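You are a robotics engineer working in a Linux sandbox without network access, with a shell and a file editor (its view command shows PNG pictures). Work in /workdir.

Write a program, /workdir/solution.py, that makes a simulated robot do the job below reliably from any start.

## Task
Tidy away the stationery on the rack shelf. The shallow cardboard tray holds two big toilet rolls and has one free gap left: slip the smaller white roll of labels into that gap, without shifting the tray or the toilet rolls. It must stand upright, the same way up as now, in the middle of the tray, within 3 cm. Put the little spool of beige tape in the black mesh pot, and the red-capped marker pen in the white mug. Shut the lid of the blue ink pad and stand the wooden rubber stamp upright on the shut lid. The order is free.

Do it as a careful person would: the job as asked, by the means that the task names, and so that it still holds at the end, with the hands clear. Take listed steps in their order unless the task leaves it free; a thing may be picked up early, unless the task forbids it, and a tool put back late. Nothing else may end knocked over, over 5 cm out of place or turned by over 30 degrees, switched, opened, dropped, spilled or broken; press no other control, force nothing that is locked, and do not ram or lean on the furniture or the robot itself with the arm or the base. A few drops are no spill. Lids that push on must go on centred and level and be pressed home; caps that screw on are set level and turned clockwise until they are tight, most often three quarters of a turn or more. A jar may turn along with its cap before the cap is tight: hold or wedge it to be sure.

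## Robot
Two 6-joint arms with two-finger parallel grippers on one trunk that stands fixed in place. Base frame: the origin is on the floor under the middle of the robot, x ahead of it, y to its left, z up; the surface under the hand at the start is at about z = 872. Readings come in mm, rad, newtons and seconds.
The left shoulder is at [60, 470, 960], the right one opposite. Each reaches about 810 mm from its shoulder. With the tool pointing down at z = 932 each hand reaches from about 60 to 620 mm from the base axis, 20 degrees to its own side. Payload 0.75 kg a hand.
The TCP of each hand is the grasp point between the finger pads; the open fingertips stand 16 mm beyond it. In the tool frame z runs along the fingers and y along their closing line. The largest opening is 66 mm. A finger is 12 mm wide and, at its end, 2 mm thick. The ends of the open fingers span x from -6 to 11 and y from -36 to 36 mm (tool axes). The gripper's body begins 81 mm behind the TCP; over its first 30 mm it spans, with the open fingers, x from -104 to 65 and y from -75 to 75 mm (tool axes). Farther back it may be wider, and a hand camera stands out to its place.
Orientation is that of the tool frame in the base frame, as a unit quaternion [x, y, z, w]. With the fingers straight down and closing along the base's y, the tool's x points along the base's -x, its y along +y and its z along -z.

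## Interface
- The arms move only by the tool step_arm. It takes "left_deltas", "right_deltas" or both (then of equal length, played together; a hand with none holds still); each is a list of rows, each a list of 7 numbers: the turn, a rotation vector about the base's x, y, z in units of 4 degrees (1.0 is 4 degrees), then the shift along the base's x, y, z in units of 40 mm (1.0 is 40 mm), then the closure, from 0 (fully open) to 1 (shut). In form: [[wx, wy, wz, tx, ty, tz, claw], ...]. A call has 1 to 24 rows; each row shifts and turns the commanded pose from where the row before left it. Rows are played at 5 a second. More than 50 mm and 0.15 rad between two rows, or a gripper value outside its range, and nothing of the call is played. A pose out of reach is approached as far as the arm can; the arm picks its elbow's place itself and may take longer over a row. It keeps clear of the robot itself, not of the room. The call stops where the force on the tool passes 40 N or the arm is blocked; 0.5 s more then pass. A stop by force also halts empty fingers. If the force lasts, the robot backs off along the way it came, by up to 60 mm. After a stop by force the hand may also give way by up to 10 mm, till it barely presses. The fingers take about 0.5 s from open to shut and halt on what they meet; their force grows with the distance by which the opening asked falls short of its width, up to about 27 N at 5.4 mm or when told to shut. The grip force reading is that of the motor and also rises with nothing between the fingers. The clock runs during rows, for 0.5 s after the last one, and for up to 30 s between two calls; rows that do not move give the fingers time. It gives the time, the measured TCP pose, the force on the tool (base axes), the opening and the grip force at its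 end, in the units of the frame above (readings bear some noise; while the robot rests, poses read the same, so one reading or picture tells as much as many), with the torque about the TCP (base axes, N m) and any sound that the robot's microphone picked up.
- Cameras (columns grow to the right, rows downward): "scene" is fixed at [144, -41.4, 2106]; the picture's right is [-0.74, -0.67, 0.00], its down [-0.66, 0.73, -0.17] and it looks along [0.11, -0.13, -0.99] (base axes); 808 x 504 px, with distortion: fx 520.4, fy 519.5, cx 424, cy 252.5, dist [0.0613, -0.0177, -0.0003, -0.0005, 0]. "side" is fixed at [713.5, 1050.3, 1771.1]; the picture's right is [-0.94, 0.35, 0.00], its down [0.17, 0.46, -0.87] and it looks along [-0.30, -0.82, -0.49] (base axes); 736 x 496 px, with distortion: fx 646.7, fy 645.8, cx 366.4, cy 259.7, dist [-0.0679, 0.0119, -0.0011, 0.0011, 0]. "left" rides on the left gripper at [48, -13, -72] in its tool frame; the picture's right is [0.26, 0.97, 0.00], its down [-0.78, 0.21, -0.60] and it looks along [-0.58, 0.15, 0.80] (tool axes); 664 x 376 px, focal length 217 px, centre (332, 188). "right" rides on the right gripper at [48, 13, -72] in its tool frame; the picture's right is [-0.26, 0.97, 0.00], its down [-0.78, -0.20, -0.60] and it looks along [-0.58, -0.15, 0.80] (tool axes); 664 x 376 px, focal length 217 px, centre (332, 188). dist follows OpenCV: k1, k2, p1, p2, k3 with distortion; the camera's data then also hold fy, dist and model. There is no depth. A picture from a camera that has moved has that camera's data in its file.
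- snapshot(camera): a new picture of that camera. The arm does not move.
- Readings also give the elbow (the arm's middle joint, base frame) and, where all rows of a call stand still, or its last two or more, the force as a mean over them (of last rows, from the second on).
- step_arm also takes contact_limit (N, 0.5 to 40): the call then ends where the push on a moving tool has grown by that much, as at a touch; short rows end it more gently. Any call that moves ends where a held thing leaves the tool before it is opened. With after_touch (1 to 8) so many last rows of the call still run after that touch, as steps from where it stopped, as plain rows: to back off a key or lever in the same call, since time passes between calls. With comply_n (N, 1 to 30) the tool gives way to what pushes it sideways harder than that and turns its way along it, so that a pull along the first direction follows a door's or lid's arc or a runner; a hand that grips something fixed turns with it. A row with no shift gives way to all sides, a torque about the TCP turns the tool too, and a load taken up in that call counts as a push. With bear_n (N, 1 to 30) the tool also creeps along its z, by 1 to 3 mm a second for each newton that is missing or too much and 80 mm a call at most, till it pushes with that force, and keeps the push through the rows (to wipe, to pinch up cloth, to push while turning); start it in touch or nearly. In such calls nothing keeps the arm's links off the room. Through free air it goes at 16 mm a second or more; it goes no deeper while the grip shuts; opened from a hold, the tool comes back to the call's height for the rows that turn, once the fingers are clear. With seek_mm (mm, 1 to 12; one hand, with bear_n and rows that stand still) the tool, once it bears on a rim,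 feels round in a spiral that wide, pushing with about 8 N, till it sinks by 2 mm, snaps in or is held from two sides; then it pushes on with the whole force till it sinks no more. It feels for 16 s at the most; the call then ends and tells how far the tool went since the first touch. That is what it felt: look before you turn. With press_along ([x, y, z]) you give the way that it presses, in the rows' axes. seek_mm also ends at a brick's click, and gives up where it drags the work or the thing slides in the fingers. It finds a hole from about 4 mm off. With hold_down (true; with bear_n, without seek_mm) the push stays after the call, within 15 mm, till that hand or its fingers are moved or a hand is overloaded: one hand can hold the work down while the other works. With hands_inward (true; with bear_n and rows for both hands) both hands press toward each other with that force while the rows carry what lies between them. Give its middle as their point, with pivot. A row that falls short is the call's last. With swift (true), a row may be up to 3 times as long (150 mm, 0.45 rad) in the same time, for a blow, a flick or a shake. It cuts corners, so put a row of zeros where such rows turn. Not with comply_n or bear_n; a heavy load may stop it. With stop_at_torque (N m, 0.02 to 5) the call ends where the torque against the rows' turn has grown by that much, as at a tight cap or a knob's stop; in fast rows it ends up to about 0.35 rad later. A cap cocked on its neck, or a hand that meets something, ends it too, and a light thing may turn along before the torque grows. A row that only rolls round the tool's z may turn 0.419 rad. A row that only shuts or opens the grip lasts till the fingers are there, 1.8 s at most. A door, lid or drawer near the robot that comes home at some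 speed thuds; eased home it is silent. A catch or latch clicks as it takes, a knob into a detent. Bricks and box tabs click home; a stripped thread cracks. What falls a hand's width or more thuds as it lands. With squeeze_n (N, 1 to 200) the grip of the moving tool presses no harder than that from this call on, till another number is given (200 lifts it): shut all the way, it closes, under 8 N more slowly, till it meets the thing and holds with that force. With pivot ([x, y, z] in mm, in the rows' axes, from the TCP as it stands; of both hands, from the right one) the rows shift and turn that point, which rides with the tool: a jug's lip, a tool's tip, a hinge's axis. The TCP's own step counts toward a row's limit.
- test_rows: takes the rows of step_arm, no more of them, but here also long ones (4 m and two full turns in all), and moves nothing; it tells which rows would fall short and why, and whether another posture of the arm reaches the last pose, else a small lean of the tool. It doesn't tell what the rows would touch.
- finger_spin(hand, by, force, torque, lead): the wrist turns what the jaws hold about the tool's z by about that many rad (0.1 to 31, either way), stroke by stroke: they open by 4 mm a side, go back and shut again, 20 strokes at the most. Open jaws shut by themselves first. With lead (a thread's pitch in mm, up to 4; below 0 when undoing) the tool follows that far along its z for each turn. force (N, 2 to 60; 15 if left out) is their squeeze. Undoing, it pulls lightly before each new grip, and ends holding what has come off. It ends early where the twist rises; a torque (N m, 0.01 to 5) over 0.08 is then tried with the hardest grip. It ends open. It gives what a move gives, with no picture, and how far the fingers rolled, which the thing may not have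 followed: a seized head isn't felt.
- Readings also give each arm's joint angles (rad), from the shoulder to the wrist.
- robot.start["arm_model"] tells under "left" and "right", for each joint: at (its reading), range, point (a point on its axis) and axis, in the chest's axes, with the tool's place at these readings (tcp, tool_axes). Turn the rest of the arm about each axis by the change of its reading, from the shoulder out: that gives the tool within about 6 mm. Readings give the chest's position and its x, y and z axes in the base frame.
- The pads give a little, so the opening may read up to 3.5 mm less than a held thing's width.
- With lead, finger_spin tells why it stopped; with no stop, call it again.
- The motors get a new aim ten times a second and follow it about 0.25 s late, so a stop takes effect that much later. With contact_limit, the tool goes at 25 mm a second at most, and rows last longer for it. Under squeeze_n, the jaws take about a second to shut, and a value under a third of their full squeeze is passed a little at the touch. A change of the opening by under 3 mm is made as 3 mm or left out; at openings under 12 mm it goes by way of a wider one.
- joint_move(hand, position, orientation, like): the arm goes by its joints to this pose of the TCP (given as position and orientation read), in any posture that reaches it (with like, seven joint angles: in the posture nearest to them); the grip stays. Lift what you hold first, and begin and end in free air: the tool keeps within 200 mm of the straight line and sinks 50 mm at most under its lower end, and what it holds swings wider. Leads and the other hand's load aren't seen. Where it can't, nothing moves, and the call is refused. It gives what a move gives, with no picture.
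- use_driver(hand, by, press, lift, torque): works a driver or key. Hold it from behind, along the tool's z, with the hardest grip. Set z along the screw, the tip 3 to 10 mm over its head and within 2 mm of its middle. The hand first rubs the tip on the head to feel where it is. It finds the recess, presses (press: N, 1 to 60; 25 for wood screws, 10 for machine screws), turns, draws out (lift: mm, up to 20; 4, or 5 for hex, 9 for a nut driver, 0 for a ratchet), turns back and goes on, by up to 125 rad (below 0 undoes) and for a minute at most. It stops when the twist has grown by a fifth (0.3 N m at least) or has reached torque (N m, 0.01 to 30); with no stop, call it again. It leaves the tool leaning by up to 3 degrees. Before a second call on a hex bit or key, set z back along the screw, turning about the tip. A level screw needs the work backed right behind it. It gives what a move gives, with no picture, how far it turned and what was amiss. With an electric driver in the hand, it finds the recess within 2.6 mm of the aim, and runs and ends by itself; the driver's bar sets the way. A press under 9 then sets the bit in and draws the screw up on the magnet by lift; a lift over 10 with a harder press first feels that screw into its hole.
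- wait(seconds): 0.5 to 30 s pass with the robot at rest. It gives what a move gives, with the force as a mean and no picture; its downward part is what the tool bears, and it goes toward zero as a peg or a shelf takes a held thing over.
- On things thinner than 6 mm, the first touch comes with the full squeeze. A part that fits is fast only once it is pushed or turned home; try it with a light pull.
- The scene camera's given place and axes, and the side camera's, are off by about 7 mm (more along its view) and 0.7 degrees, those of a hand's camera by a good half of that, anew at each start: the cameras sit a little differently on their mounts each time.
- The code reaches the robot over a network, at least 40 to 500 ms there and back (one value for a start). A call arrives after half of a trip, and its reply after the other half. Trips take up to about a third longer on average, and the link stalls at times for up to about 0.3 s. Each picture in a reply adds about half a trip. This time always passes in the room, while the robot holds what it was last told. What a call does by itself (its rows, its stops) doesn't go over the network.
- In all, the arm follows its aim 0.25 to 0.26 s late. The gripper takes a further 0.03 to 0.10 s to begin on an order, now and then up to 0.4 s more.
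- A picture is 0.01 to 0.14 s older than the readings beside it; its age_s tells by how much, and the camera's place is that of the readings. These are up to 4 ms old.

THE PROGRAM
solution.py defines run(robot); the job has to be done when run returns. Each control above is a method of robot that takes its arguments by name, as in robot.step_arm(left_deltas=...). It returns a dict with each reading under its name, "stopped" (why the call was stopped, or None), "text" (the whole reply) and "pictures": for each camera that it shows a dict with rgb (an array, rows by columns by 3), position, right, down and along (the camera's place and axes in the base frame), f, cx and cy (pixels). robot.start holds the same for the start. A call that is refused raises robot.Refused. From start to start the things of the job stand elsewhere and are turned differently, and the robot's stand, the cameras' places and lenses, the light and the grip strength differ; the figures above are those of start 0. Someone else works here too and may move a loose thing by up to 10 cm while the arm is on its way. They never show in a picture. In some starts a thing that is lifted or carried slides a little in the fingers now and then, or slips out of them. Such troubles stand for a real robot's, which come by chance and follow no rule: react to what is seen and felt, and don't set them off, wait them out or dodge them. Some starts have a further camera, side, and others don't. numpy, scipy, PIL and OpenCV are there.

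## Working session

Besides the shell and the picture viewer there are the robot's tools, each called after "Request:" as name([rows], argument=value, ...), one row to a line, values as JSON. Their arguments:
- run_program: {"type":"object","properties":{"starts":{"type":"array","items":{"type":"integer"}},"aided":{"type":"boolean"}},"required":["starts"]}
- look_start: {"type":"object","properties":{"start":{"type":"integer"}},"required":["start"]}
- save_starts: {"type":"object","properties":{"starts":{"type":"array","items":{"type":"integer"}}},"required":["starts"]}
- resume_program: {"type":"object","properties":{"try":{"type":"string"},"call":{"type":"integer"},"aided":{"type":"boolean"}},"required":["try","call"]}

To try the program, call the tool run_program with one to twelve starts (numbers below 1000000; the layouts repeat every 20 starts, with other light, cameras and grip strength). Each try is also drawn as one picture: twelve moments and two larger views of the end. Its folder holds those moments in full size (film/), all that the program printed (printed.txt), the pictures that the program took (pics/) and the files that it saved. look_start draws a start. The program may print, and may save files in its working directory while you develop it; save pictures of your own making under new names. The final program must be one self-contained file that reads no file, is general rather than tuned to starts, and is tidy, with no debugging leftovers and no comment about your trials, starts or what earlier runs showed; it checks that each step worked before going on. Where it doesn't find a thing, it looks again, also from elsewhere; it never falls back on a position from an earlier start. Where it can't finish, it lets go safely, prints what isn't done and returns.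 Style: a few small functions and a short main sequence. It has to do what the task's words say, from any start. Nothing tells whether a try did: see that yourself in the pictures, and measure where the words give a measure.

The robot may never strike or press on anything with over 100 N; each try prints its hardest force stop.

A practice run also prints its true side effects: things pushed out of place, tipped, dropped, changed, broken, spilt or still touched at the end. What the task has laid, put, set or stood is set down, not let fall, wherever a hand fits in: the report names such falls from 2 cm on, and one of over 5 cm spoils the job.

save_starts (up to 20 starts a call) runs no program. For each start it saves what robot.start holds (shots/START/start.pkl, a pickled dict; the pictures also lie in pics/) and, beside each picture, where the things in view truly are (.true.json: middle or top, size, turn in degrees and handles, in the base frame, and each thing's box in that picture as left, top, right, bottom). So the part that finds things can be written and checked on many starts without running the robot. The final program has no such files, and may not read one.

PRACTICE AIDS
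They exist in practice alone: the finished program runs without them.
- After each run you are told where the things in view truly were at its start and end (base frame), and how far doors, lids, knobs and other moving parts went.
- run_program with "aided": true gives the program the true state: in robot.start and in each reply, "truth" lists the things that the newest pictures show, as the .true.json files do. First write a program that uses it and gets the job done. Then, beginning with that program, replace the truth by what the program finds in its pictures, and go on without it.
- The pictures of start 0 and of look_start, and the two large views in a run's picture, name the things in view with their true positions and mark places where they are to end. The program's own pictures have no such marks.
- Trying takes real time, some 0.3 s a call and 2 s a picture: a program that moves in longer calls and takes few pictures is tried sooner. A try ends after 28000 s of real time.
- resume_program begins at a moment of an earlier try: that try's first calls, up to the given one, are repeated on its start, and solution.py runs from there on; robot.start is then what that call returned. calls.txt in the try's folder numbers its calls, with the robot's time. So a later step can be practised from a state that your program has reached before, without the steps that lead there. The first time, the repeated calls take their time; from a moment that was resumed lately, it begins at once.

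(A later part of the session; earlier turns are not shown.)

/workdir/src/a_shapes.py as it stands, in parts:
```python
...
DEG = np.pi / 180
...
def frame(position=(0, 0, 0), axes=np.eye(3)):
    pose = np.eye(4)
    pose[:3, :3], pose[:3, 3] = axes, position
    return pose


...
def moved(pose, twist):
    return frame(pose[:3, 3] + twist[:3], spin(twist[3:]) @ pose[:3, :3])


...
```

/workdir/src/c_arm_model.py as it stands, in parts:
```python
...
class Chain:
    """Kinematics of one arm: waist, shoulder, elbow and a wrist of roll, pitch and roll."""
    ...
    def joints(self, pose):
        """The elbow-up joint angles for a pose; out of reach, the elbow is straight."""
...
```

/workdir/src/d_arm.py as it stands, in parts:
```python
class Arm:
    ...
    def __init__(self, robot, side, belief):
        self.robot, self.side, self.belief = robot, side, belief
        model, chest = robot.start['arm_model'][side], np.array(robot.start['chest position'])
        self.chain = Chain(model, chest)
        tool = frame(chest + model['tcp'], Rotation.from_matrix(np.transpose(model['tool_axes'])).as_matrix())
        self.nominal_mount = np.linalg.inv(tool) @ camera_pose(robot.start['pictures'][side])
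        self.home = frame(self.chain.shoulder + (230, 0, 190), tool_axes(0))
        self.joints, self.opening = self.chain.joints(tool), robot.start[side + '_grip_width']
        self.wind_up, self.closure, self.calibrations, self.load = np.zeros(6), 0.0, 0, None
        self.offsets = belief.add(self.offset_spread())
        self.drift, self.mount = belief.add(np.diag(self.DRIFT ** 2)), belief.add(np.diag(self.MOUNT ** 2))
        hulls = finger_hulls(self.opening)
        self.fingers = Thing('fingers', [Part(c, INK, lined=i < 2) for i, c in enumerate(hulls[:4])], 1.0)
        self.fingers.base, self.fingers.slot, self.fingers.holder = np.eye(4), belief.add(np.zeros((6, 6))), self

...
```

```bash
        return [pinch(tip + 5 * np.sin(values[1]) * UP, *values, depth=16) for tip in tips]

    def cost(values):
        poses = arc(values)
        return 20 * values[1] + past_pad(way_in(arm, poses[0], PICK_HEIGHTS)) + past_others(poses[::4])
    arm, planned = nearer_arms(world, world.pad)[0], world.pose(world.pad)
    past_pad, past_others = risk_meter(world, arm, 0), risk_meter(world, arm, 0, [world.pad])
    risk, values = minimise(cost, [(-np.pi, np.pi), (0, 0.7), (-np.pi, np.pi)])
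    if risk > TOO_RISKY:
        raise Setback('no safe way to the lid')
    world.use(arm).travel(shifted(arc(values)[0], PICK_HEIGHTS[0] * UP))
    arm.line(shifted(arc(values)[0], 50 * UP))
    Errand(world, *7 * [None]).watch(arm, world.pad, planned)
    arm.grip(0)
    arm.settle(arc(values)[0], 12, 2)
    arm.follow([arm.chain.within_reach(pose) for pose in arc(values)])
    arm.settle(arc(values)[-1], 3, 2)
    world.pad.parts = world.pad.forms[0]
    arm.travel(arm.pose())
    arm.grip(arm.WIDE)


def stamp_is_on_lid(world):
    if not lid_is_shut(world):
        raise Setback('the lid is not shut')
    world.sweep([world.stamp])
    world.inspect(nearer_arms(world, world.stamp)[0], world.stamp)
    pose = np.linalg.inv(world.pose(world.pad)) @ world.pose(world.stamp)
    return np.hypot(*pose[:2, 3]) < 20 and pose[2, 3] > 8 and pose[2, 2] > 0.98


def stand_stamp_on_lid(world):
    def goal(values, _):
        return world.pose(world.pad) @ frame((0, 0, 15.5), about_z(values[0])), 4 * abs(np.sin(values[0]))
    grasps = [(pinch((0, 0, 60), 0, tilt, depth=3), 20 * tilt) for tilt in np.array([0, 12, 24, 36, 48]) * DEG]
    Errand(world, world.stamp, world.pad, grasps, 56, 30, goal, [(-np.pi, np.pi)]).run(nearer_arms(world, world.stamp))


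STEPS = (('the label roll is not in the gap', labels_are_in_gap, put_labels_in_gap),
         ('the pen is not in the mug', pen_is_in_mug, put_pen_in_mug),
         ('the tape is not in the pot', tape_is_in_pot, put_tape_in_pot),
         ('the lid is not shut', lid_is_shut, shut_lid),
         ('the stamp is not on the lid', stamp_is_on_lid, stand_stamp_on_lid))


def recover(world):
    for arm in (world.left, world.right):
        if arm.load:
            arm.load.missing, arm.load.base, arm.load.holder = True, world.pose(arm.load), None
            arm.load = None
        arm.grip(max(arm.opening, 30))
        arm.travel(arm.pose())
        arm.grip(arm.WIDE)


def achieve(world, is_done, do):
    for _ in range(4):
        try:
            if is_done(world):
                return True
            do(world)
        except Setback as setback:
            print('setback:', setback)
            recover(world)
    return False


def run(robot):
    world = World(robot)
    world.sweep(world.things)
    undone = [complaint for complaint, is_done, do in STEPS if not achieve(world, is_done, do)]
    for arm in (world.left, world.right):
        arm.travel(arm.home)
    print('not done: ' + '; '.join(undone) if undone else 'all done')
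EOF
cat > dbg_tail.py <<'EOF'


# ======================= development only =======================
import pickle as _pk, time as _tm
np.set_printoptions(precision=1, suppress=True, linewidth=220)
_LOG = []
_NAMES = {'label roll': 'label roll', 'tape spool': 'tape roll on its spool', 'mesh pot': 'pen pot', 'mug': 'mug', 'marker pen': 'marker pen', 'stamp': 'rubber stamp', 'ink pad': 'ink pad', 'toilet roll': 'toilet roll'}
class _Rob:
    def __init__(s, r): s.r = r; s.start = r.start; s.Refused = r.Refused; s.n = 0; s.truth = None; s.t = 0
    def step_arm(s, **k):
        s.n += 1; r = s.r.step_arm(**k); s.t = r['time']; s.last = r
        _LOG.append(('step', k, r))
        extra = [l for l in r['text'].split('\n') if not l.startswith(('time', 'left_', 'right_', 'chest', 'left joints', 'right joints', 'truth'))]
        if extra: print(f'   [{s.n}] t={s.t}', ' | '.join(extra)[:300])
        return r
    def snapshot(s, camera):
        s.n += 1; r = s.r.snapshot(camera=camera); s.truth = r.get('truth'); s.pic = r['pictures'][camera]
        _LOG.append(('snap', camera, r)); return r
def _overlay(w, arm, shown):
    im = np.ascontiguousarray(arm.robot.pic['rgb'][:, :, ::-1]); v = w.view
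    for t, p in w.scene((), arm.camera()):
        o = Outline(v, t, p, w.scene([t], arm.camera()))
        if len(o.points):
            for u in v.pixels(o.points):
                if abs(u).max() < 3000: cv2.circle(im, tuple(np.round(u).astype(int)), 0, (0, 255, 0) if t in shown else (0, 0, 255), -1)
    cv2.putText(im, str(arm.robot.n), (4, 370), 0, .7, (0, 255, 255), 2)
    cv2.imwrite(f'ov_{arm.robot.n:03d}.jpg', im, [cv2.IMWRITE_JPEG_QUALITY, 92])
_look = World.look
def look(w, arm):
    t0 = _tm.time(); shown, absent = _look(w, arm); rb = arm.robot; out = []
    for t in shown + absent:
        sup, sh = w.outline(t, arm.camera()).support(); P = w.pose(t)
        x = f"{'' if t in shown else '!'}{t.name[:4]} {sup[0]:.2f}/{sh[0]:.1f}"
        if t is w.pad: x += f'@{lid_angle(w)}'
        if t.holder: x += f'{P[:3,3]}tilt{np.degrees(np.arccos(P[2,2])):.0f}'
        out.append(x)
    print(f'[{rb.n}] t={rb.t} {arm.side[0]} {arm.pose()[:3,3].round()} w{arm.opening:.0f} {_tm.time()-t0:.1f}s:', ' '.join(out))
    if rb.truth and _FOCUS:
        for t in _FOCUS:
            c = [x for x in rb.truth if x['name'] == _NAMES[t.name]]
            if c and t.base is not None:
                P = w.pose(t); mid = placed(P, {'marker pen': (43.8, 0, 9), 'stamp': (0, 0, 39), 'tape spool': (0, 0, 21), 'label roll': (0, 0, 26), 'mesh pot': (0, 0, 49), 'mug': (0, 0, 47), 'ink pad': (0, 0, 7), 'toilet roll': (0, 0, 53)}[t.name])
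                c = min(c, key=lambda x: np.linalg.norm(x['centre'] - mid)); ce = np.array(c['centre'])
                if t.name == 'mug': ce = ce - about_z(c['yaw'] * DEG)[:, 0] * 19
                print(f"        {t.name[:5]} true {ce} tilt {c.get('tilt')} err {mid-ce}")
    _overlay(w, arm, shown); return shown, absent
World.look = look
_FOCUS = []
_choose = Errand.choose
def choose(s, arms):
    _FOCUS[:] = [s.thing, s.target]; t0 = _tm.time(); arm, g = _choose(s, arms); P = s.world.pose(s.thing) @ g
    print(f'== {s.thing.name}: {arm.side} tool z {P[:3,2]*100} q {np.degrees(arm.solve(P))} ({_tm.time()-t0:.0f}s)'); return arm, g
Errand.choose = choose
_min = minimise
def minimise(c, b):
    f, x = _min(c, b); print(f'      plan {f:.1f}', x.round(2).tolist()); return f, x
_grip = Arm.grip
def grip(s, o):
    _grip(s, o); print(f"   [{s.robot.n}] grip {o} -> {s.opening} F{s.robot.last[s.side+'_finger_force']}")
Arm.grip = grip
_settle = Arm.settle
def settle(s, g, *a):
    n = s.robot.n; _settle(s, g, *a); print(f"   [{s.robot.n}] settle x{s.robot.n-n} err {between(s.chain.within_reach(g), s.pose())*(1,1,1,57,57,57)} F{s.robot.last[s.side+'_wrist_force']}")
Arm.settle = settle
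_run = run
def run(robot):
    rb = _Rob(robot); t0 = _tm.time()
    try: _run(rb)
    finally:
        print('calls', rb.n, 'sim', rb.t, 'real', round(_tm.time() - t0))
        _pk.dump((robot.start, _LOG), open('log.pkl', 'wb'))
EOF
cat > build.sh <<'EOF'
#!/bin/bash
# build.sh -> final solution.py ; build.sh dbg -> with the development tail
cd /workdir
cat src/[a-z]*.py > solution.py
[ "$1" = dbg ] && cat dbg_tail.py >> solution.py
python -m py_compile solution.py && wc -l solution.py
EOF
chmod +x build.sh; ./build.sh dbg
cat > t9.py <<'EOF'
import pickle,glob,time,sys
exec(compile(''.join(open(f).read() for f in sorted(glob.glob('/workdir/src/[a-z]*.py'))),'src','exec'))
np.set_printoptions(precision=1,suppress=True,linewidth=200)
class Fake:
    def __init__(s,st): s.start=st
    def snapshot(s,camera): return {'pictures':{camera:s.pic}}
span=np.arange(-12,12.1,1.5)
for s in (1,3,7,15,16):
    st,L=pickle.load(open(f'runs/005_start{s}/log.pkl','rb')); S=[e for e in L if e['kind']=='snap']; out=[]
    for e in S:
        rb=Fake(st); w=World(rb); arm=getattr(w,e['h']); rb.pic=e['pic']; w.view=arm.view()
        ok=w.track(arm,arm.fingers,box(span,span,span)); out.append(f"{int(ok)} {w.outline(arm.fingers,arm.camera()).support()[0][0]:.2f}{w.belief.mean[arm.mount][:3]}")
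    print(s,*out)
EOF
OMP_NUM_THREADS=1 python t9.py
```

```text
1153 solution.py
1 1 0.59[ 4.1  1.8 -5.4] 0 0.07[0. 0. 0.] 1 0.82[ 4.1  1.8 -5.3] 1 0.70[ 4.1  1.8 -5.4] 1 0.66[ 4.   1.9 -5.2] 1 0.64[ 4.   1.9 -5.3] 1 0.89[ 5.7 -0.6  3.6] 1 0.57[ 5.9 -0.7  3. ]
3 1 0.70[-2.4 -0.5  2.6] 1 0.67[-2.4 -0.5  2.7] 1 0.82[-2.4 -0.5  2.6] 1 0.56[-2.4 -0.5  2.6] 0 0.05[0. 0. 0.] 0 0.03[0. 0. 0.] 1 0.89[-1.3 -1.   2.8] 1 0.57[-1.3 -1.   2.6]
7 1 0.73[ 1.1 -0.7  1.9] 1 0.75[ 1.1 -0.7  2.2] 1 0.67[ 1.1 -0.7  2.1] 1 0.76[ 1.1 -0.7  2.1] 0 0.09[0. 0. 0.] 1 0.79[ 1.1 -0.7  2.2] 1 0.87[-5.3  1.2 10.2] 1 0.80[-5.3  1.2 10.1]
15 1 0.65[-2.  -4.2  8. ] 1 0.61[-1.9 -4.1  7.9] 1 0.85[-2.  -4.1  8.1] 1 0.70[-2.  -4.1  7.9] 1 0.58[-0.8 -4.9  4.8] 0 0.08[0. 0. 0.] 0 0.14[0. 0. 0.] 1 0.55[ 5.6 -3.3 -4.9]
16 1 0.62[-4.3 -4.7  8.3] 1 0.68[-4.2 -4.7  8.2] 1 0.76[-4.3 -4.7  8.4] 1 0.70[-4.2 -4.7  8.4] 0 0.25[0. 0. 0.] 0 0.24[0. 0. 0.] 1 0.92[3.7 2.3 0.1] 0 0.05[0. 0. 0.]
```

```bash
cd /workdir && sed -i "s/enumerate(hulls\[:4\])\], 1.0)/enumerate(hulls[:4])], 1.1)/" src/d_arm.py && ./build.sh dbg
```

```text
1153 solution.py
```

Request:
run_program(starts=[9], aided=true)

```text
start 9: the program ran to its end; ended at 860 s after 422 calls; force stops 2, the hardest at 44 N; side effects: none; picture: runs/006_start9/film.png
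truly, at the start (base frame, mm): label roll middle [351.0, -288.0, 898.0], turned 152.0 degrees; delivery tray top [488.0, -250.0, 876.0], turned -90.0 degrees; tape roll on its spool middle [292.0, -182.0, 893.0], turned -174.0 degrees; pen pot middle [536.0, -17.0, 921.0], turned -125.0 degrees; marker pen middle [312.0, -447.0, 881.0], turned -171.0 degrees; mug middle [476.0, -497.0, 919.0], turned 29.0 degrees; ink pad lid middle [379.0, -1.0, 916.0], turned to 100.2 degrees (shut 0.0, open 180.0); rubber stamp middle [244.0, 1.0, 911.0], turned -93.0 degrees; ink pad middle [355.0, 42.0, 879.0], turned -151.0 degrees; toilet roll middle [488.0, -160.0, 925.0], turned -90.0 degrees; toilet roll middle [488.0, -340.0, 925.0], turned -90.0 degrees; cardboard tray middle [488.0, -250.0, 887.0], turned -90.0 degrees; family pad pack middle [637.0, 285.0, 924.0], turned -93.0 degrees
truly, at the end (base frame, mm): label roll middle [469.0, -250.0, 902.0], turned 177.0 degrees; tape roll on its spool middle [547.0, -15.0, 896.0], turned -173.0 degrees; pen pot middle [536.0, -17.0, 921.0], turned -125.0 degrees; marker pen middle [461.0, -500.0, 946.0], turned 80.0 degrees; mug middle [476.0, -497.0, 919.0], turned 30.0 degrees; ink pad lid middle [354.0, 40.0, 887.0], turned to -0.0 degrees (shut 0.0, open 180.0); rubber stamp middle [349.0, 35.0, 928.0], turned 30.0 degrees; ink pad middle [354.0, 40.0, 879.0], turned -151.0 degrees; toilet roll middle [488.0, -340.0, 925.0], turned -90.0 degrees; cardboard tray middle [488.0, -250.0, 887.0], turned -90.0 degrees; toilet roll middle [488.0, -160.0, 925.0], turned -90.0 degrees
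truly, parts that move: ink pad lid turns from 0 (shut) to 180 (open) degrees: 100.2 at the start, -0 to 100.2 on the way, -0 at the end; bench scale tare button slides from 0 (shut) to 2 (open) mm: -0 at the start, -0 to -0 on the way, -0 at the end; scanner power switch turns from -10 (shut) to 10 (open) degrees: -10 at the start, -10 to -10 on the way, -10 at the end
 tilt 1 err [-3.9  1.  -1.1]
        ink p true [354.  40. 879.] tilt 0 err [-2.9  0.3  0.3]
   [398] t=821.6 stops so far: 2, the hardest at 44 N
   [399] t=822.9 stops so far: 2, the hardest at 44 N
   [400] t=824.4 stops so far: 2, the hardest at 44 N
   [401] t=825.7 stops so far: 2, the hardest at 44 N
   [401] settle x4 err [-5.  -2.1  2.  -0.6  0.6 -0.5] F[-10.5, 15.6, -6.1]
[402] t=825.7 l [346.  33. 992.] w28 1.0s: stam 0.79/0.7[345.2  36.9 929.4]tilt1 ink  0.83/0.7@0
        stamp true [349.  36. 970.] tilt 2 err [-3.4  1.1 -1.6]
        ink p true [354.  40. 879.] tilt 0 err [-2.9  0.3  0.3]
   [403] t=828.4 stops so far: 2, the hardest at 44 N
   [404] t=829.7 stops so far: 2, the hardest at 44 N
   [405] t=831.1 stops so far: 2, the hardest at 44 N
   [406] t=832.3 stops so far: 2, the hardest at 44 N
   [406] settle x4 err [-4.1 -3.  -2.3 -0.3  0.3 -0.5] F[1.8, -3.3, 3.8]
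[407] t=832.3 l [346.  32. 960.] w28 0.9s: stam 0.80/0.7[346.1  36.  897.6]tilt1 ink  0.84/0.7@0
        stamp true [350.  35. 938.] tilt 1 err [-3.7  1.3 -1.4]
        ink p true [354.  40. 879.] tilt 0 err [-2.8  0.3  0.3]
   [408] t=834.8 stops so far: 2, the hardest at 44 N
   [409] t=836.5 stops so far: 2, the hardest at 44 N
   [410] t=838.0 stops so far: 2, the hardest at 44 N
   [411] t=839.5 stops so far: 2, the hardest at 44 N
   [411] settle x4 err [-4.7 -3.1  0.7 -0.2  0.6  0.1] F[-10.3, 15.7, -2.0]
   [412] t=840.9 stops so far: 2, the hardest at 44 N
   [412] grip 44 -> 43.5 F0.1
   [413] t=842.8 stops so far: 2, the hardest at 44 N
   [414] t=844.3 stops so far: 2, the hardest at 44 N
   [415] t=845.6 stops so far: 2, the hardest at 44 N
   [416] t=847.1 stops so far: 2, the hardest at 44 N
   [416] grip 66.0 -> 65.7 F0.1
   [417] t=850.3 stops so far: 2, the hardest at 44 N
[418] t=850.3 l [ 335.   48. 1092.] w66 0.9s: ink  0.81/1.0@0 mesh 0.56/1.0 stam 0.86/1.0
        stamp true [349.  35. 928.] tilt 0 err [-3.6  0.7  0.5]
        ink p true [354.  40. 879.] tilt 0 err [-2.9  0.3  0.3]
   [419] t=853.0 stops so far: 2, the hardest at 44 N
[420] t=853.0 l [ 326.   37. 1077.] w66 1.1s: ink  0.81/1.0@0 mesh 0.53/1.0 stam 0.85/1.0
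        stamp true [349.  35. 928.] tilt 0 err [-3.6  0.7  1.2]
        ink p true [354.  40. 879.] tilt 0 err [-2.9  0.3  0.3]
   [421] t=858.6 stops so far: 2, the hardest at 44 N
   [422] t=859.9 stops so far: 2, the hardest at 44 N
not done: the label roll is not in the gap; the tape is not in the pot
calls 422 sim 859.9 real 575
```

```bash
cd /workdir && sed -i "s/'right joints', 'truth'))/'right joints', 'truth', 'stops so far'))/" dbg_tail.py && grep -v 'stops so far: [0-9]*, the hardest at [0-9]* N$' runs/006_start9/printed.txt | head -120 | cut -c1-220
```

```text
[2] t=2.5 r [ 439. -293. 1116.] w66 6.6s: toil 0.80/1.0 mug 0.58/1.0
[4] t=11.5 r [ 277. -278. 1118.] w66 6.4s: toil 0.80/0.8 labe 0.72/1.0 tape 0.89/1.0 mark 0.79/1.0 stam 0.82/1.0
[6] t=20.4 r [ 281.  -69. 1112.] w66 4.2s: toil 0.76/0.3 labe 0.80/1.0 mug 0.57/0.9 tape 0.92/1.0 mark 0.80/1.0 stam 0.85/1.0 ink  0.82/0.8@100 mesh 0.64/1.0
[8] t=26.1 r [ 422.  -90. 1115.] w66 1.9s: toil 0.84/0.8 mesh 0.77/0.9 toil 0.87/0.9
[10] t=31.2 r [ 366. -296. 1082.] w66 1.0s: toil 0.81/1.0 toil 0.73/0.4 labe 0.80/1.0 mesh 0.71/0.3 mark 0.77/1.0
[12] t=33.5 r [ 364. -289. 1077.] w66 0.8s: toil 0.82/1.0 toil 0.72/0.3 labe 0.82/1.0 mesh 0.71/0.3 mark 0.78/1.0
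      plan 29.9 [-1.39]
      plan 32.5 [-1.69]
== label roll: right tool z [  -0.    0. -100.] q [ 32.9  -1.7 118.7   1.5  62.  122.8] (2s)
[15] t=41.1 r [ 322. -294.  987.] w66 0.9s: labe 0.70/1.0 mark 0.79/1.0
        label true [ 290. -284.  898.] tilt 0 err [-4.5  0.6  0. ]
        toile true [ 488. -340.  925.] tilt 0 err [-3.8  0.3 -0.3]
setback: the label roll has moved
   [16] grip 65.9 -> 65.9 F0.1
   [17] grip 66.0 -> 65.9 F0.0
   [18] grip 65.9 -> 65.9 F0.1
   [21] grip 66.0 -> 65.9 F0.1
[23] t=53.9 r [ 308. -283. 1043.] w66 0.8s: toil 0.83/1.0 labe 0.81/1.0 tape 0.87/1.0 mark 0.76/0.9
        label true [ 290. -284.  898.] tilt 0 err [-4.7  0.1  0. ]
        toile true [ 488. -340.  925.] tilt 0 err [-3.8  0.2 -0.3]
[25] t=56.2 r [ 305. -284. 1041.] w66 1.1s: toil 0.82/1.0 labe 0.83/1.0 tape 0.87/1.0 mark 0.78/0.8
        label true [ 290. -284.  898.] tilt 0 err [-4.7 -0.   0. ]
        toile true [ 488. -340.  925.] tilt 0 err [-3.6  0.1 -0.3]
      plan 29.9 [-1.38]
      plan 32.8 [-2.0]
== label roll: right tool z [  -0.    0. -100.] q [ 35.9  -4.  121.5   1.2  61.7 125.9] (2s)
[28] t=64.0 r [ 303. -290.  987.] w66 0.7s: labe 0.71/1.0 mark 0.80/0.9
        label true [ 290. -284.  898.] tilt 0 err [-4.5  0.2  0. ]
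        toile true [ 488. -340.  925.] tilt 0 err [-3.4  0.2 -0.3]
   [29] grip 37 -> 37.0 F0.1
   [33] settle x4 err [-2.9  2.2  0.3  0.7  0.5 -0.2] F[12.2, 7.7, -0.3]
[34] t=71.6 r [ 303. -287.  952.] w37 0.8s: labe 0.70/0.8 mark 0.79/0.6
        label true [ 290. -284.  898.] tilt 0 err [-4.4  0.3  0.1]
        toile true [ 488. -340.  925.] tilt 0 err [-3.3  0.2 -0.3]
   [38] settle x4 err [ 2.  -0.6  4.2  0.3 -0.7  0.3] F[2.0, -9.3, 37.3]
[39] t=78.2 r [ 308. -290.  932.] w36 0.8s: labe 0.65/0.8 mark 0.75/0.7
        label true [ 290. -283.  898.] tilt 0 err [-4.3 -0.8  0.1]
        toile true [ 488. -340.  925.] tilt 0 err [-3.3  0.1 -0.3]
   [40] t=80.0 stops so far: 1, the hardest at 44 N | stopped in row 1 (right hand): the force on the tool passed its limit at 44 N (the readings are from after the stop); the commanded pose is now the measured one
setback: stopped in row 1 (right hand): the force on the tool passed its limit at 44 N (the readings are from after the stop); the commanded pose is now the measured one
   [41] grip 65.9 -> 65.9 F0.1
   [42] grip 66.0 -> 65.9 F0.1
   [43] grip 30 -> 30.2 F0.0
   [46] grip 66.0 -> 65.9 F0.1
[48] t=93.4 r [ 310. -283. 1042.] w66 1.2s: toil 0.83/1.0 labe 0.80/1.0 tape 0.87/1.0 mark 0.77/0.8
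        label true [ 289. -283.  898.] tilt 0 err [-3.7 -0.6  0.1]
        toile true [ 488. -340.  925.] tilt 0 err [-3.4  0.2 -0.3]
[50] t=95.8 r [ 305. -284. 1041.] w66 1.1s: toil 0.82/1.0 labe 0.80/1.0 tape 0.87/1.0 mark 0.77/0.8
        label true [ 289. -283.  898.] tilt 0 err [-3.8 -0.7  0.1]
        toile true [ 488. -340.  925.] tilt 0 err [-3.2 -0.1 -0.3]
      plan 29.8 [-1.38]
      plan 32.7 [-2.0]
== label roll: right tool z [  -0.1   -0.  -100. ] q [ 36.2  -4.  121.4   1.1  61.7 126.3] (1s)
[53] t=103.6 r [ 303. -287.  984.] w66 0.8s: labe 0.72/1.0 mark 0.81/0.8
        label true [ 289. -283.  898.] tilt 0 err [-3.7 -0.4  0.1]
        toile true [ 488. -340.  925.] tilt 0 err [-3.2  0.2 -0.3]
   [54] grip 37 -> 37.0 F0.0
   [58] settle x4 err [-2.9  2.5 -0.4  0.2  0.3 -0.3] F[8.9, 5.3, 1.9]
[59] t=111.2 r [ 303. -286.  952.] w37 0.9s: labe 0.69/0.8 mark 0.80/0.6 !mug 0.02/0.5
        label true [ 289. -283.  898.] tilt 0 err [-3.7 -0.3  0.1]
        toile true [ 488. -340.  925.] tilt 0 err [-3.1  0.2 -0.3]
   [63] settle x4 err [ 1.9 -0.5  4.   0.3 -0.8 -0.2] F[1.5, -10.3, 31.9]
[64] t=118.0 r [ 307. -289.  932.] w36 0.9s: labe 0.65/0.8 mark 0.76/0.7
        label true [ 290. -282.  898.] tilt 0 err [-4.6 -1.3  0.1]
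        toile true [ 488. -340.  925.] tilt 0 err [-3.1  0.2 -0.3]
   [65] t=119.9 stops so far: 2, the hardest at 44 N | stopped in row 1 (right hand): the force on the tool passed its limit at 40 N (the readings are from after the stop); the commanded pose is now the measured one
setback: stopped in row 1 (right hand): the force on the tool passed its limit at 40 N (the readings are from after the stop); the commanded pose is now the measured one
   [66] grip 65.9 -> 65.9 F0.0
   [67] grip 66.0 -> 65.9 F0.1
   [68] grip 30 -> 29.5 F0.2
   [71] grip 66.0 -> 65.7 F0.1
[73] t=132.4 r [ 306. -278. 1041.] w66 1.0s: toil 0.83/1.0 toil 0.66/0.3 labe 0.69/1.0 tape 0.86/1.0 mark 0.77/0.8
        label true [ 287. -282.  898.] tilt 0 err [-2.2 -1.2  0.1]
        toile true [ 488. -340.  925.] tilt 0 err [-3.1  0.4 -0.3]
[75] t=135.0 r [ 307. -287. 1044.] w66 0.9s: toil 0.82/1.0 labe 0.76/1.0 tape 0.85/0.9 mark 0.75/0.9
        label true [ 287. -282.  898.] tilt 0 err [-2.3 -1.3  0.1]
        toile true [ 488. -340.  925.] tilt 0 err [-2.9  0.  -0.3]
      plan 30.8 [-1.38]
      plan 33.8 [-2.0]
== label roll: right tool z [  -0.1   -0.1 -100. ] q [ 36.4  -4.1 121.5   1.   61.8 126.6] (2s)
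[78] t=143.0 r [ 304. -290.  984.] w66 0.7s: labe 0.70/1.0 mark 0.83/0.8
        label true [ 287. -282.  898.] tilt 0 err [-2.5 -0.9  0.1]
        toile true [ 488. -340.  925.] tilt 0 err [-3.   0.4 -0.3]
   [79] grip 37 -> 36.5 F0.1
   [81] settle x2 err [ 0.1 -0.3 -0.3 -0.2  0.  -0.2] F[-0.9, 1.4, 7.3]
[82] t=148.0 r [ 305. -289.  952.] w36 1.0s: labe 0.67/0.9 mark 0.80/0.6 !mug -0.03/0.5
        label true [ 287. -282.  898.] tilt 0 err [-2.5 -0.8  0.2]
        toile true [ 488. -340.  925.] tilt 0 err [-3.   0.4 -0.3]
   [85] settle x3 err [-0.6 -0.4 -0.  -0.   0.3 -0.1] F[-8.4, -7.3, -1.4]
[86] t=153.5 r [ 305. -286.  928.] w36 0.8s: labe 0.60/0.8 mark 0.77/0.6
        label true [ 287. -284.  898.] tilt 0 err [-2.5  0.9  0.2]
        toile true [ 488. -340.  925.] tilt 0 err [-3.   0.2 -0.3]
   [87] grip 0 -> 24.1 F33.0
[89] t=157.7 r [ 304. -285.  942.] w24 1.0s: labe 0.58/0.6[ 282.3 -282.3  887.6]tilt1 toil 0.69/0.3 mark 0.78/0.5
        label true [ 286. -283.  913.] tilt 1 err [-3.1  0.9  0.6]
        toile true [ 488. -340.  925.] tilt 0 err [-2.9  0.1 -0.2]
[92] t=164.8 r [ 441. -395. 1074.] w24 1.0s: labe 0.43/0.6[ 428.5 -411.7 1018.5]tilt2 toil 0.82/0.8 toil 0.72/0.3 mark 0.76/0.6
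        label true [ 433. -412. 1044.] tilt 3 err [-3.5  0.1  0.5]
        toile true [ 488. -340.  925.] tilt 0 err [-3.1  0.2 -0.2]
      plan 30.7 [-1.39]
   [97] settle x4 err [ 1.4 -3.2 -1.1 -0.7 -0.3 -0.1] F[17.7, 11.4, 5.8]
[98] t=174.4 r [ 456. -253. 1044.] w24 0.9s: labe 0.49/0.6[ 435.9 -253.8  988.4]tilt1 toil 0.59/0.3 mug 0.45/0.8 tape 0.86/0.8
        label true [ 439. -254. 1014.] tilt 1 err [-3.   0.6  0.4]
        toile true [ 488. -340.  925.] tilt 0 err [-3.2  0.3 -0.2]
   [102] settle x4 err [ 1.1 -3.  -0.2 -0.7 -0.3 -0.2] F[-12.3, -5.9, -8.6]
[103] t=181.3 r [ 466. -253. 1007.] w24 1.0s: labe 0.52/0.6[ 446.7 -252.9  951.4]tilt1 toil 0.52/0.3 mug 0.29/0.7 tape 0.83/0.7
        label true [ 450. -253.  977.] tilt 2 err [-3.4  0.4  0.4]
        toile true [ 488. -340.  925.] tilt 0 err [-3.2  0.3 -0.2]
   [107] settle x4 err [ 1.5 -2.3  2.3 -0.6 -0.3 -0.2] F[3.8, 2.8, -5.9]
[108] t=187.9 r [ 477. -252.  974.] w24 1.1s: labe 0.48/0.5[ 457.8 -251.9  918.9]tilt1 toil 0.46/0.3 tape 0.61/0.3 !mug 0.19/0.6
        label true [ 461. -253.  944.] tilt 2 err [-3.4  1.4  0.9]
        toile true [ 488. -340.  925.] tilt 0 err [-3.1  0.4 -0.2]
   [112] settle x4 err [ 1.8 -3.7 -1.9 -0.5 -0.3 -0.2] F[9.4, 5.8, -3.1]
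[113] t=194.5 r [ 486. -253.  941.] w24 0.9s: labe 0.45/0.3[ 466.4 -252.4  886.1]tilt1 toil 0.38/0.3
        label true [ 469. -254.  912.] tilt 2 err [-2.9  1.6  0.1]
        toile true [ 488. -340.  925.] tilt 0 err [-3.2  0.3 -0.2]
   [117] settle x4 err [-0.4 -0.9 -0.3 -0.5 -0.1  0. ] F[6.8, 2.3, 12.5]
   [118] grip 37 -> 36.8 F0.0
   [121] grip 66.0 -> 65.9 F0.1
[123] t=211.9 r [ 474. -520. 1078.] w66 1.2s: mug 0.59/1.0
```

View /workdir/runs/006_start9/film.png

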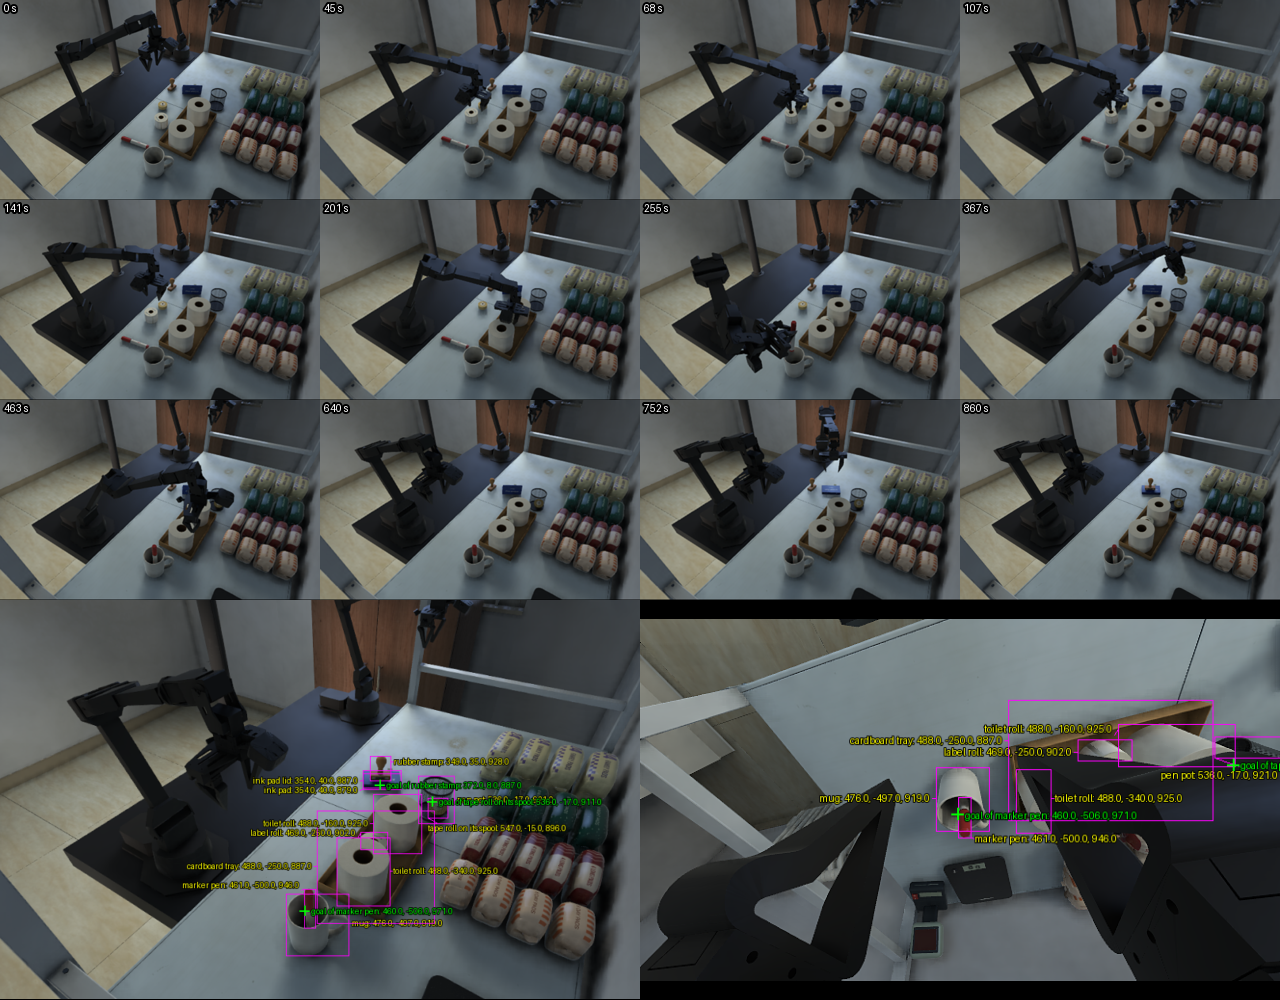

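```bash
cd /workdir && ls runs/006_start9 runs/006_start9/film | grep -v ov_ | head -30; cat > fr.py <<'EOF'
import pickle,glob,time,sys
exec(compile(''.join(open(f).read() for f in sorted(glob.glob('/workdir/src/[a-z]*.py'))),'src','exec'))
np.set_printoptions(precision=2,suppress=True,linewidth=200)
def series(path):
    st,L=pickle.load(open(path,'rb')); out=[]
    ch={h:Chain(st['arm_model'][h],np.array(st['chest position'])) for h in ('left','right')}
    P=lambda r,h:frame(r[h+'_position'],Rotation.from_quat(r[h+'_orientation']).as_matrix())
    aim={h:P(st,h) for h in ch}
    for n,(kind,k,r) in enumerate(L):
        if kind!='step': continue
        h='left' if 'left_deltas' in k else 'right'; qs=[]
        for row in k[h+'_deltas']:
            aim[h]=moved(aim[h],np.r_[np.array(row[3:6])*40,np.array(row[:3])*4*DEG]); qs.append(ch[h].joints(aim[h]))
        if r['stopped']: aim[h]=P(r,h)
        out.append((n+1,h,np.array(qs),ch[h].joints(P(r,h)),r))
    return out
if __name__=='__main__':
    S=series(sys.argv[1]); prev={}
    for n,h,qs,q,r in S:
        if h in prev and any(a<=n<=b for a,b in eval(sys.argv[2])): print(n,len(qs),'dcmd',(qs[-1]-prev[h][0])/DEG,'dq',(q-prev[h][1])/DEG,'lag',(qs[-1]-q)/DEG)
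        prev[h]=(qs[-1],q)
EOF
python fr.py runs/006_start9/log.pkl '[(26,38),(93,107),(398,411)]'
python - <<'EOF'
import cv2
im=cv2.imread('/workdir/runs/006_start9/film.png')[700:900,100:620]
cv2.imwrite('/workdir/my/a.png',cv2.resize(im,None,fx=2.5,fy=2.5,interpolation=cv2.INTER_CUBIC))
EOF
```

```text
runs/006_start9:
calls.txt
film
film.png
log.pkl
pics
printed.txt
solution.py

runs/006_start9/film:
00_0s.png
01_45s.png
02_68s.png
03_107s.png
04_141s.png
05_201s.png
06_255s.png
07_367s.png
08_463s.png
09_640s.png
10_752s.png
11_860s.png
26 13 dcmd [-0.97 -0.56  1.26  0.24 -1.01 89.17] dq [-0.17 -0.41  0.93 -0.87 -0.52 90.15] lag [-0.7  -0.95  0.34  1.1  -0.79 -0.76]
27 4 dcmd [-0.8   3.43  8.21  1.11 -9.95 -2.12] dq [-0.47  1.69  8.15  0.84 -9.71 -1.38] lag [-1.03  0.79  0.39  1.38 -1.03 -1.5 ]
29 2 dcmd [0. 0. 0. 0. 0. 0.] dq [-0.35  0.15  0.13  0.46 -0.08 -0.47] lag [-0.69  0.64  0.27  0.92 -0.95 -1.03]
30 3 dcmd [ 0.59  2.3   4.32 -1.25 -7.2   0.63] dq [ 0.37  2.09  4.33 -1.21 -7.07  0.43] lag [-0.47  0.85  0.26  0.88 -1.08 -0.82]
31 2 dcmd [-0.79  0.23 -0.65  2.   -0.1  -0.56] dq [-0.23  0.21  0.01  1.37 -0.14  0.13] lag [-1.02  0.87 -0.4   1.51 -1.04 -1.51]
32 2 dcmd [-0.07  0.01 -0.35 -1.43  0.5  -0.29] dq [-0.24  0.06 -0.08 -1.   -0.01 -0.34] lag [-0.85  0.82 -0.67  1.08 -0.53 -1.46]
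33 2 dcmd [ 0.68 -1.93  0.92  1.6   0.08  0.48] dq [ 0.27 -0.31  0.27  1.51  0.04  0.  ] lag [-0.44 -0.79 -0.02  1.18 -0.49 -0.98]
35 5 dcmd [-0.63  4.3   2.63 -1.87 -5.19 -0.55] dq [-0.34  1.99  2.11 -1.33 -4.18 -0.53] lag [-0.73  1.52  0.5   0.64 -1.5  -1.01]
36 2 dcmd [ 0.74  0.44  0.49  1.45 -0.73  0.89] dq [ 0.09 -0.17  0.23 -0.03 -0.64  0.58] lag [-0.08  2.13  0.76  2.12 -1.59 -0.71]
37 2 dcmd [ 0.14  0.64  0.22  0.46 -0.05 -0.53] dq [-0.04 -0.06  0.09  0.16 -0.12 -0.43] lag [ 0.09  2.82  0.9   2.42 -1.52 -0.8 ]
38 2 dcmd [0.16 0.69 0.15 0.31 0.53 0.76] dq [-0.03  0.05 -0.03  0.11  0.12 -0.08] lag [ 0.29  3.46  1.08  2.62 -1.1   0.03]
93 12 dcmd [ 19.95  12.9  -13.89  -3.49   0.56  76.48] dq [ 19.87  12.43 -13.13  -4.01  -0.65  76.2 ] lag [ 0.4  -0.36  0.22 -0.51 -0.01  0.54]
94 2 dcmd [-1.26 -3.31  4.2   3.08 -3.3  -0.78] dq [-0.79 -1.42  3.86  2.7  -3.37 -0.19] lag [-0.07 -2.25  0.56 -0.14  0.05 -0.05]
95 2 dcmd [ 0.57 -0.01 -1.46 -1.67  0.05 -0.22] dq [ 0.04 -0.02 -0.87 -1.14  0.07 -0.72] lag [ 0.46 -2.25 -0.04 -0.66  0.03  0.46]
96 2 dcmd [ 0.02 -0.04  1.31  1.51 -0.11  0.99] dq [0.18 0.06 0.18 1.05 0.17 0.78] lag [ 0.3  -2.35  1.09 -0.2  -0.25  0.66]
97 2 dcmd [-0.68 -0.08  0.19 -1.56 -0.25 -0.7 ] dq [-0.27 -0.08  0.39 -1.33 -0.34 -0.31] lag [-0.12 -2.35  0.89 -0.43 -0.16  0.28]
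99 5 dcmd [-0.39  3.21  5.11  1.51 -7.15 -0.27] dq [-0.57  1.27  5.33  1.32 -7.06 -0.25] lag [ 0.06 -0.4   0.67 -0.24 -0.25  0.26]
100 2 dcmd [ 0.73  0.3  -1.59 -1.83  0.33  0.48] dq [ 0.22  0.3  -1.22 -1.29  0.41  0.02] lag [ 0.57 -0.4   0.3  -0.78 -0.32  0.72]
101 2 dcmd [-0.16 -1.19  1.47  1.51 -0.65  0.09] dq [ 0.08 -0.05  0.89  0.94 -0.71 -0.01] lag [ 0.33 -1.54  0.88 -0.21 -0.27  0.82]
102 2 dcmd [-0.47  0.78 -1.23 -1.46  0.84  0.03] dq [-0.19  0.01 -0.25 -1.18  0.4   0.25] lag [ 0.04 -0.77 -0.1  -0.49  0.17  0.6 ]
104 5 dcmd [-0.51  2.99  3.76  1.66 -5.9  -0.98] dq [-0.55  2.28  3.07  1.53 -5.61 -0.68] lag [ 0.08 -0.06  0.59 -0.35 -0.11  0.3 ]
105 2 dcmd [ 0.56  0.41 -1.42 -1.94  0.73  0.55] dq [ 0.12  0.39 -0.58 -1.51  0.45  0.32] lag [ 0.52 -0.05 -0.25 -0.78  0.17  0.53]
106 2 dcmd [-0.59 -0.12  1.05  1.62 -0.75 -0.56] dq [-0.06  0.05  0.38  0.94 -0.55 -0.33] lag [ 0.   -0.22  0.42 -0.1  -0.03  0.29]
107 2 dcmd [-0.01 -1.73 -1.34 -1.38  0.88  0.56] dq [-0.06 -0.   -0.8  -1.05  0.88  0.39] lag [ 0.05 -1.94 -0.12 -0.43 -0.02  0.47]
398 4 dcmd [ 1.12 -4.09 11.68  1.31 -8.89  0.82] dq [ 0.78 -1.32  9.87  1.16 -7.93  0.77] lag [-0.06 -2.36 -0.26  0.62  0.06 -0.39]
399 2 dcmd [-0.86 -0.26 -1.17 -1.64 -0.01 -0.93] dq [-0.65 -0.3  -0.25 -1.46 -0.25 -0.74] lag [-0.26 -2.32 -1.18  0.44  0.3  -0.58]
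400 2 dcmd [ 0.83 -0.14  1.24  1.81  0.62  0.82] dq [ 0.48 -0.51  1.    1.74  0.14  0.02] lag [ 0.09 -1.95 -0.93  0.51  0.78  0.22]
401 2 dcmd [-0.67  2.2  -1.51 -1.97 -0.19  0.23] dq [-0.43 -0.03 -0.32 -1.77 -0.16  0.51] lag [-0.14  0.28 -2.12  0.31  0.75 -0.06]
403 4 dcmd [ 0.92 -0.28  7.08  1.72 -6.13 -0.08] dq [ 0.79  0.13  5.79  1.5  -5.82  0.17] lag [-0.02 -0.13 -0.83  0.53  0.44 -0.31]
404 2 dcmd [-1.05  0.25 -1.79 -1.67  1.2  -0.64] dq [-0.81  0.11 -0.88 -1.43  0.92 -0.28] lag [-0.26  0.01 -1.74  0.29  0.72 -0.68]
405 2 dcmd [ 0.78 -0.04  1.28  1.77 -0.9   0.54] dq [ 0.56  0.   -0.05  1.33 -0.13 -0.12] lag [-0.04 -0.04 -0.42  0.73 -0.05 -0.01]
406 2 dcmd [-0.79  0.    0.31 -1.58 -0.23  0.14] dq [-0.7  -0.    0.79 -0.94 -0.76  0.31] lag [-0.13 -0.03 -0.9   0.09  0.49 -0.18]
408 4 dcmd [ 0.94  0.33  1.29  1.62 -1.22 -0.65] dq [ 0.86  0.2   0.79  1.23 -0.72 -0.18] lag [-0.06  0.09 -0.39  0.49 -0.01 -0.66]
409 4 dcmd [-1.04  0.35  0.08 -1.67 -0.31 -0.22] dq [-0.74  0.08  0.49 -1.16 -0.59 -0.51] lag [-0.35  0.36 -0.8  -0.02  0.28 -0.37]
410 3 dcmd [ 0.72  0.31 -1.38  1.51  0.79  0.82] dq [ 0.45  0.2  -0.35  0.96  0.01  0.87] lag [-0.08  0.47 -1.83  0.53  1.06 -0.43]
411 3 dcmd [-0.75  0.07 -0.03 -1.45  0.24 -1.01] dq [-0.63  0.21 -0.4  -1.04  0.65 -1.05] lag [-0.2   0.33 -1.47  0.11  0.65 -0.39]
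```

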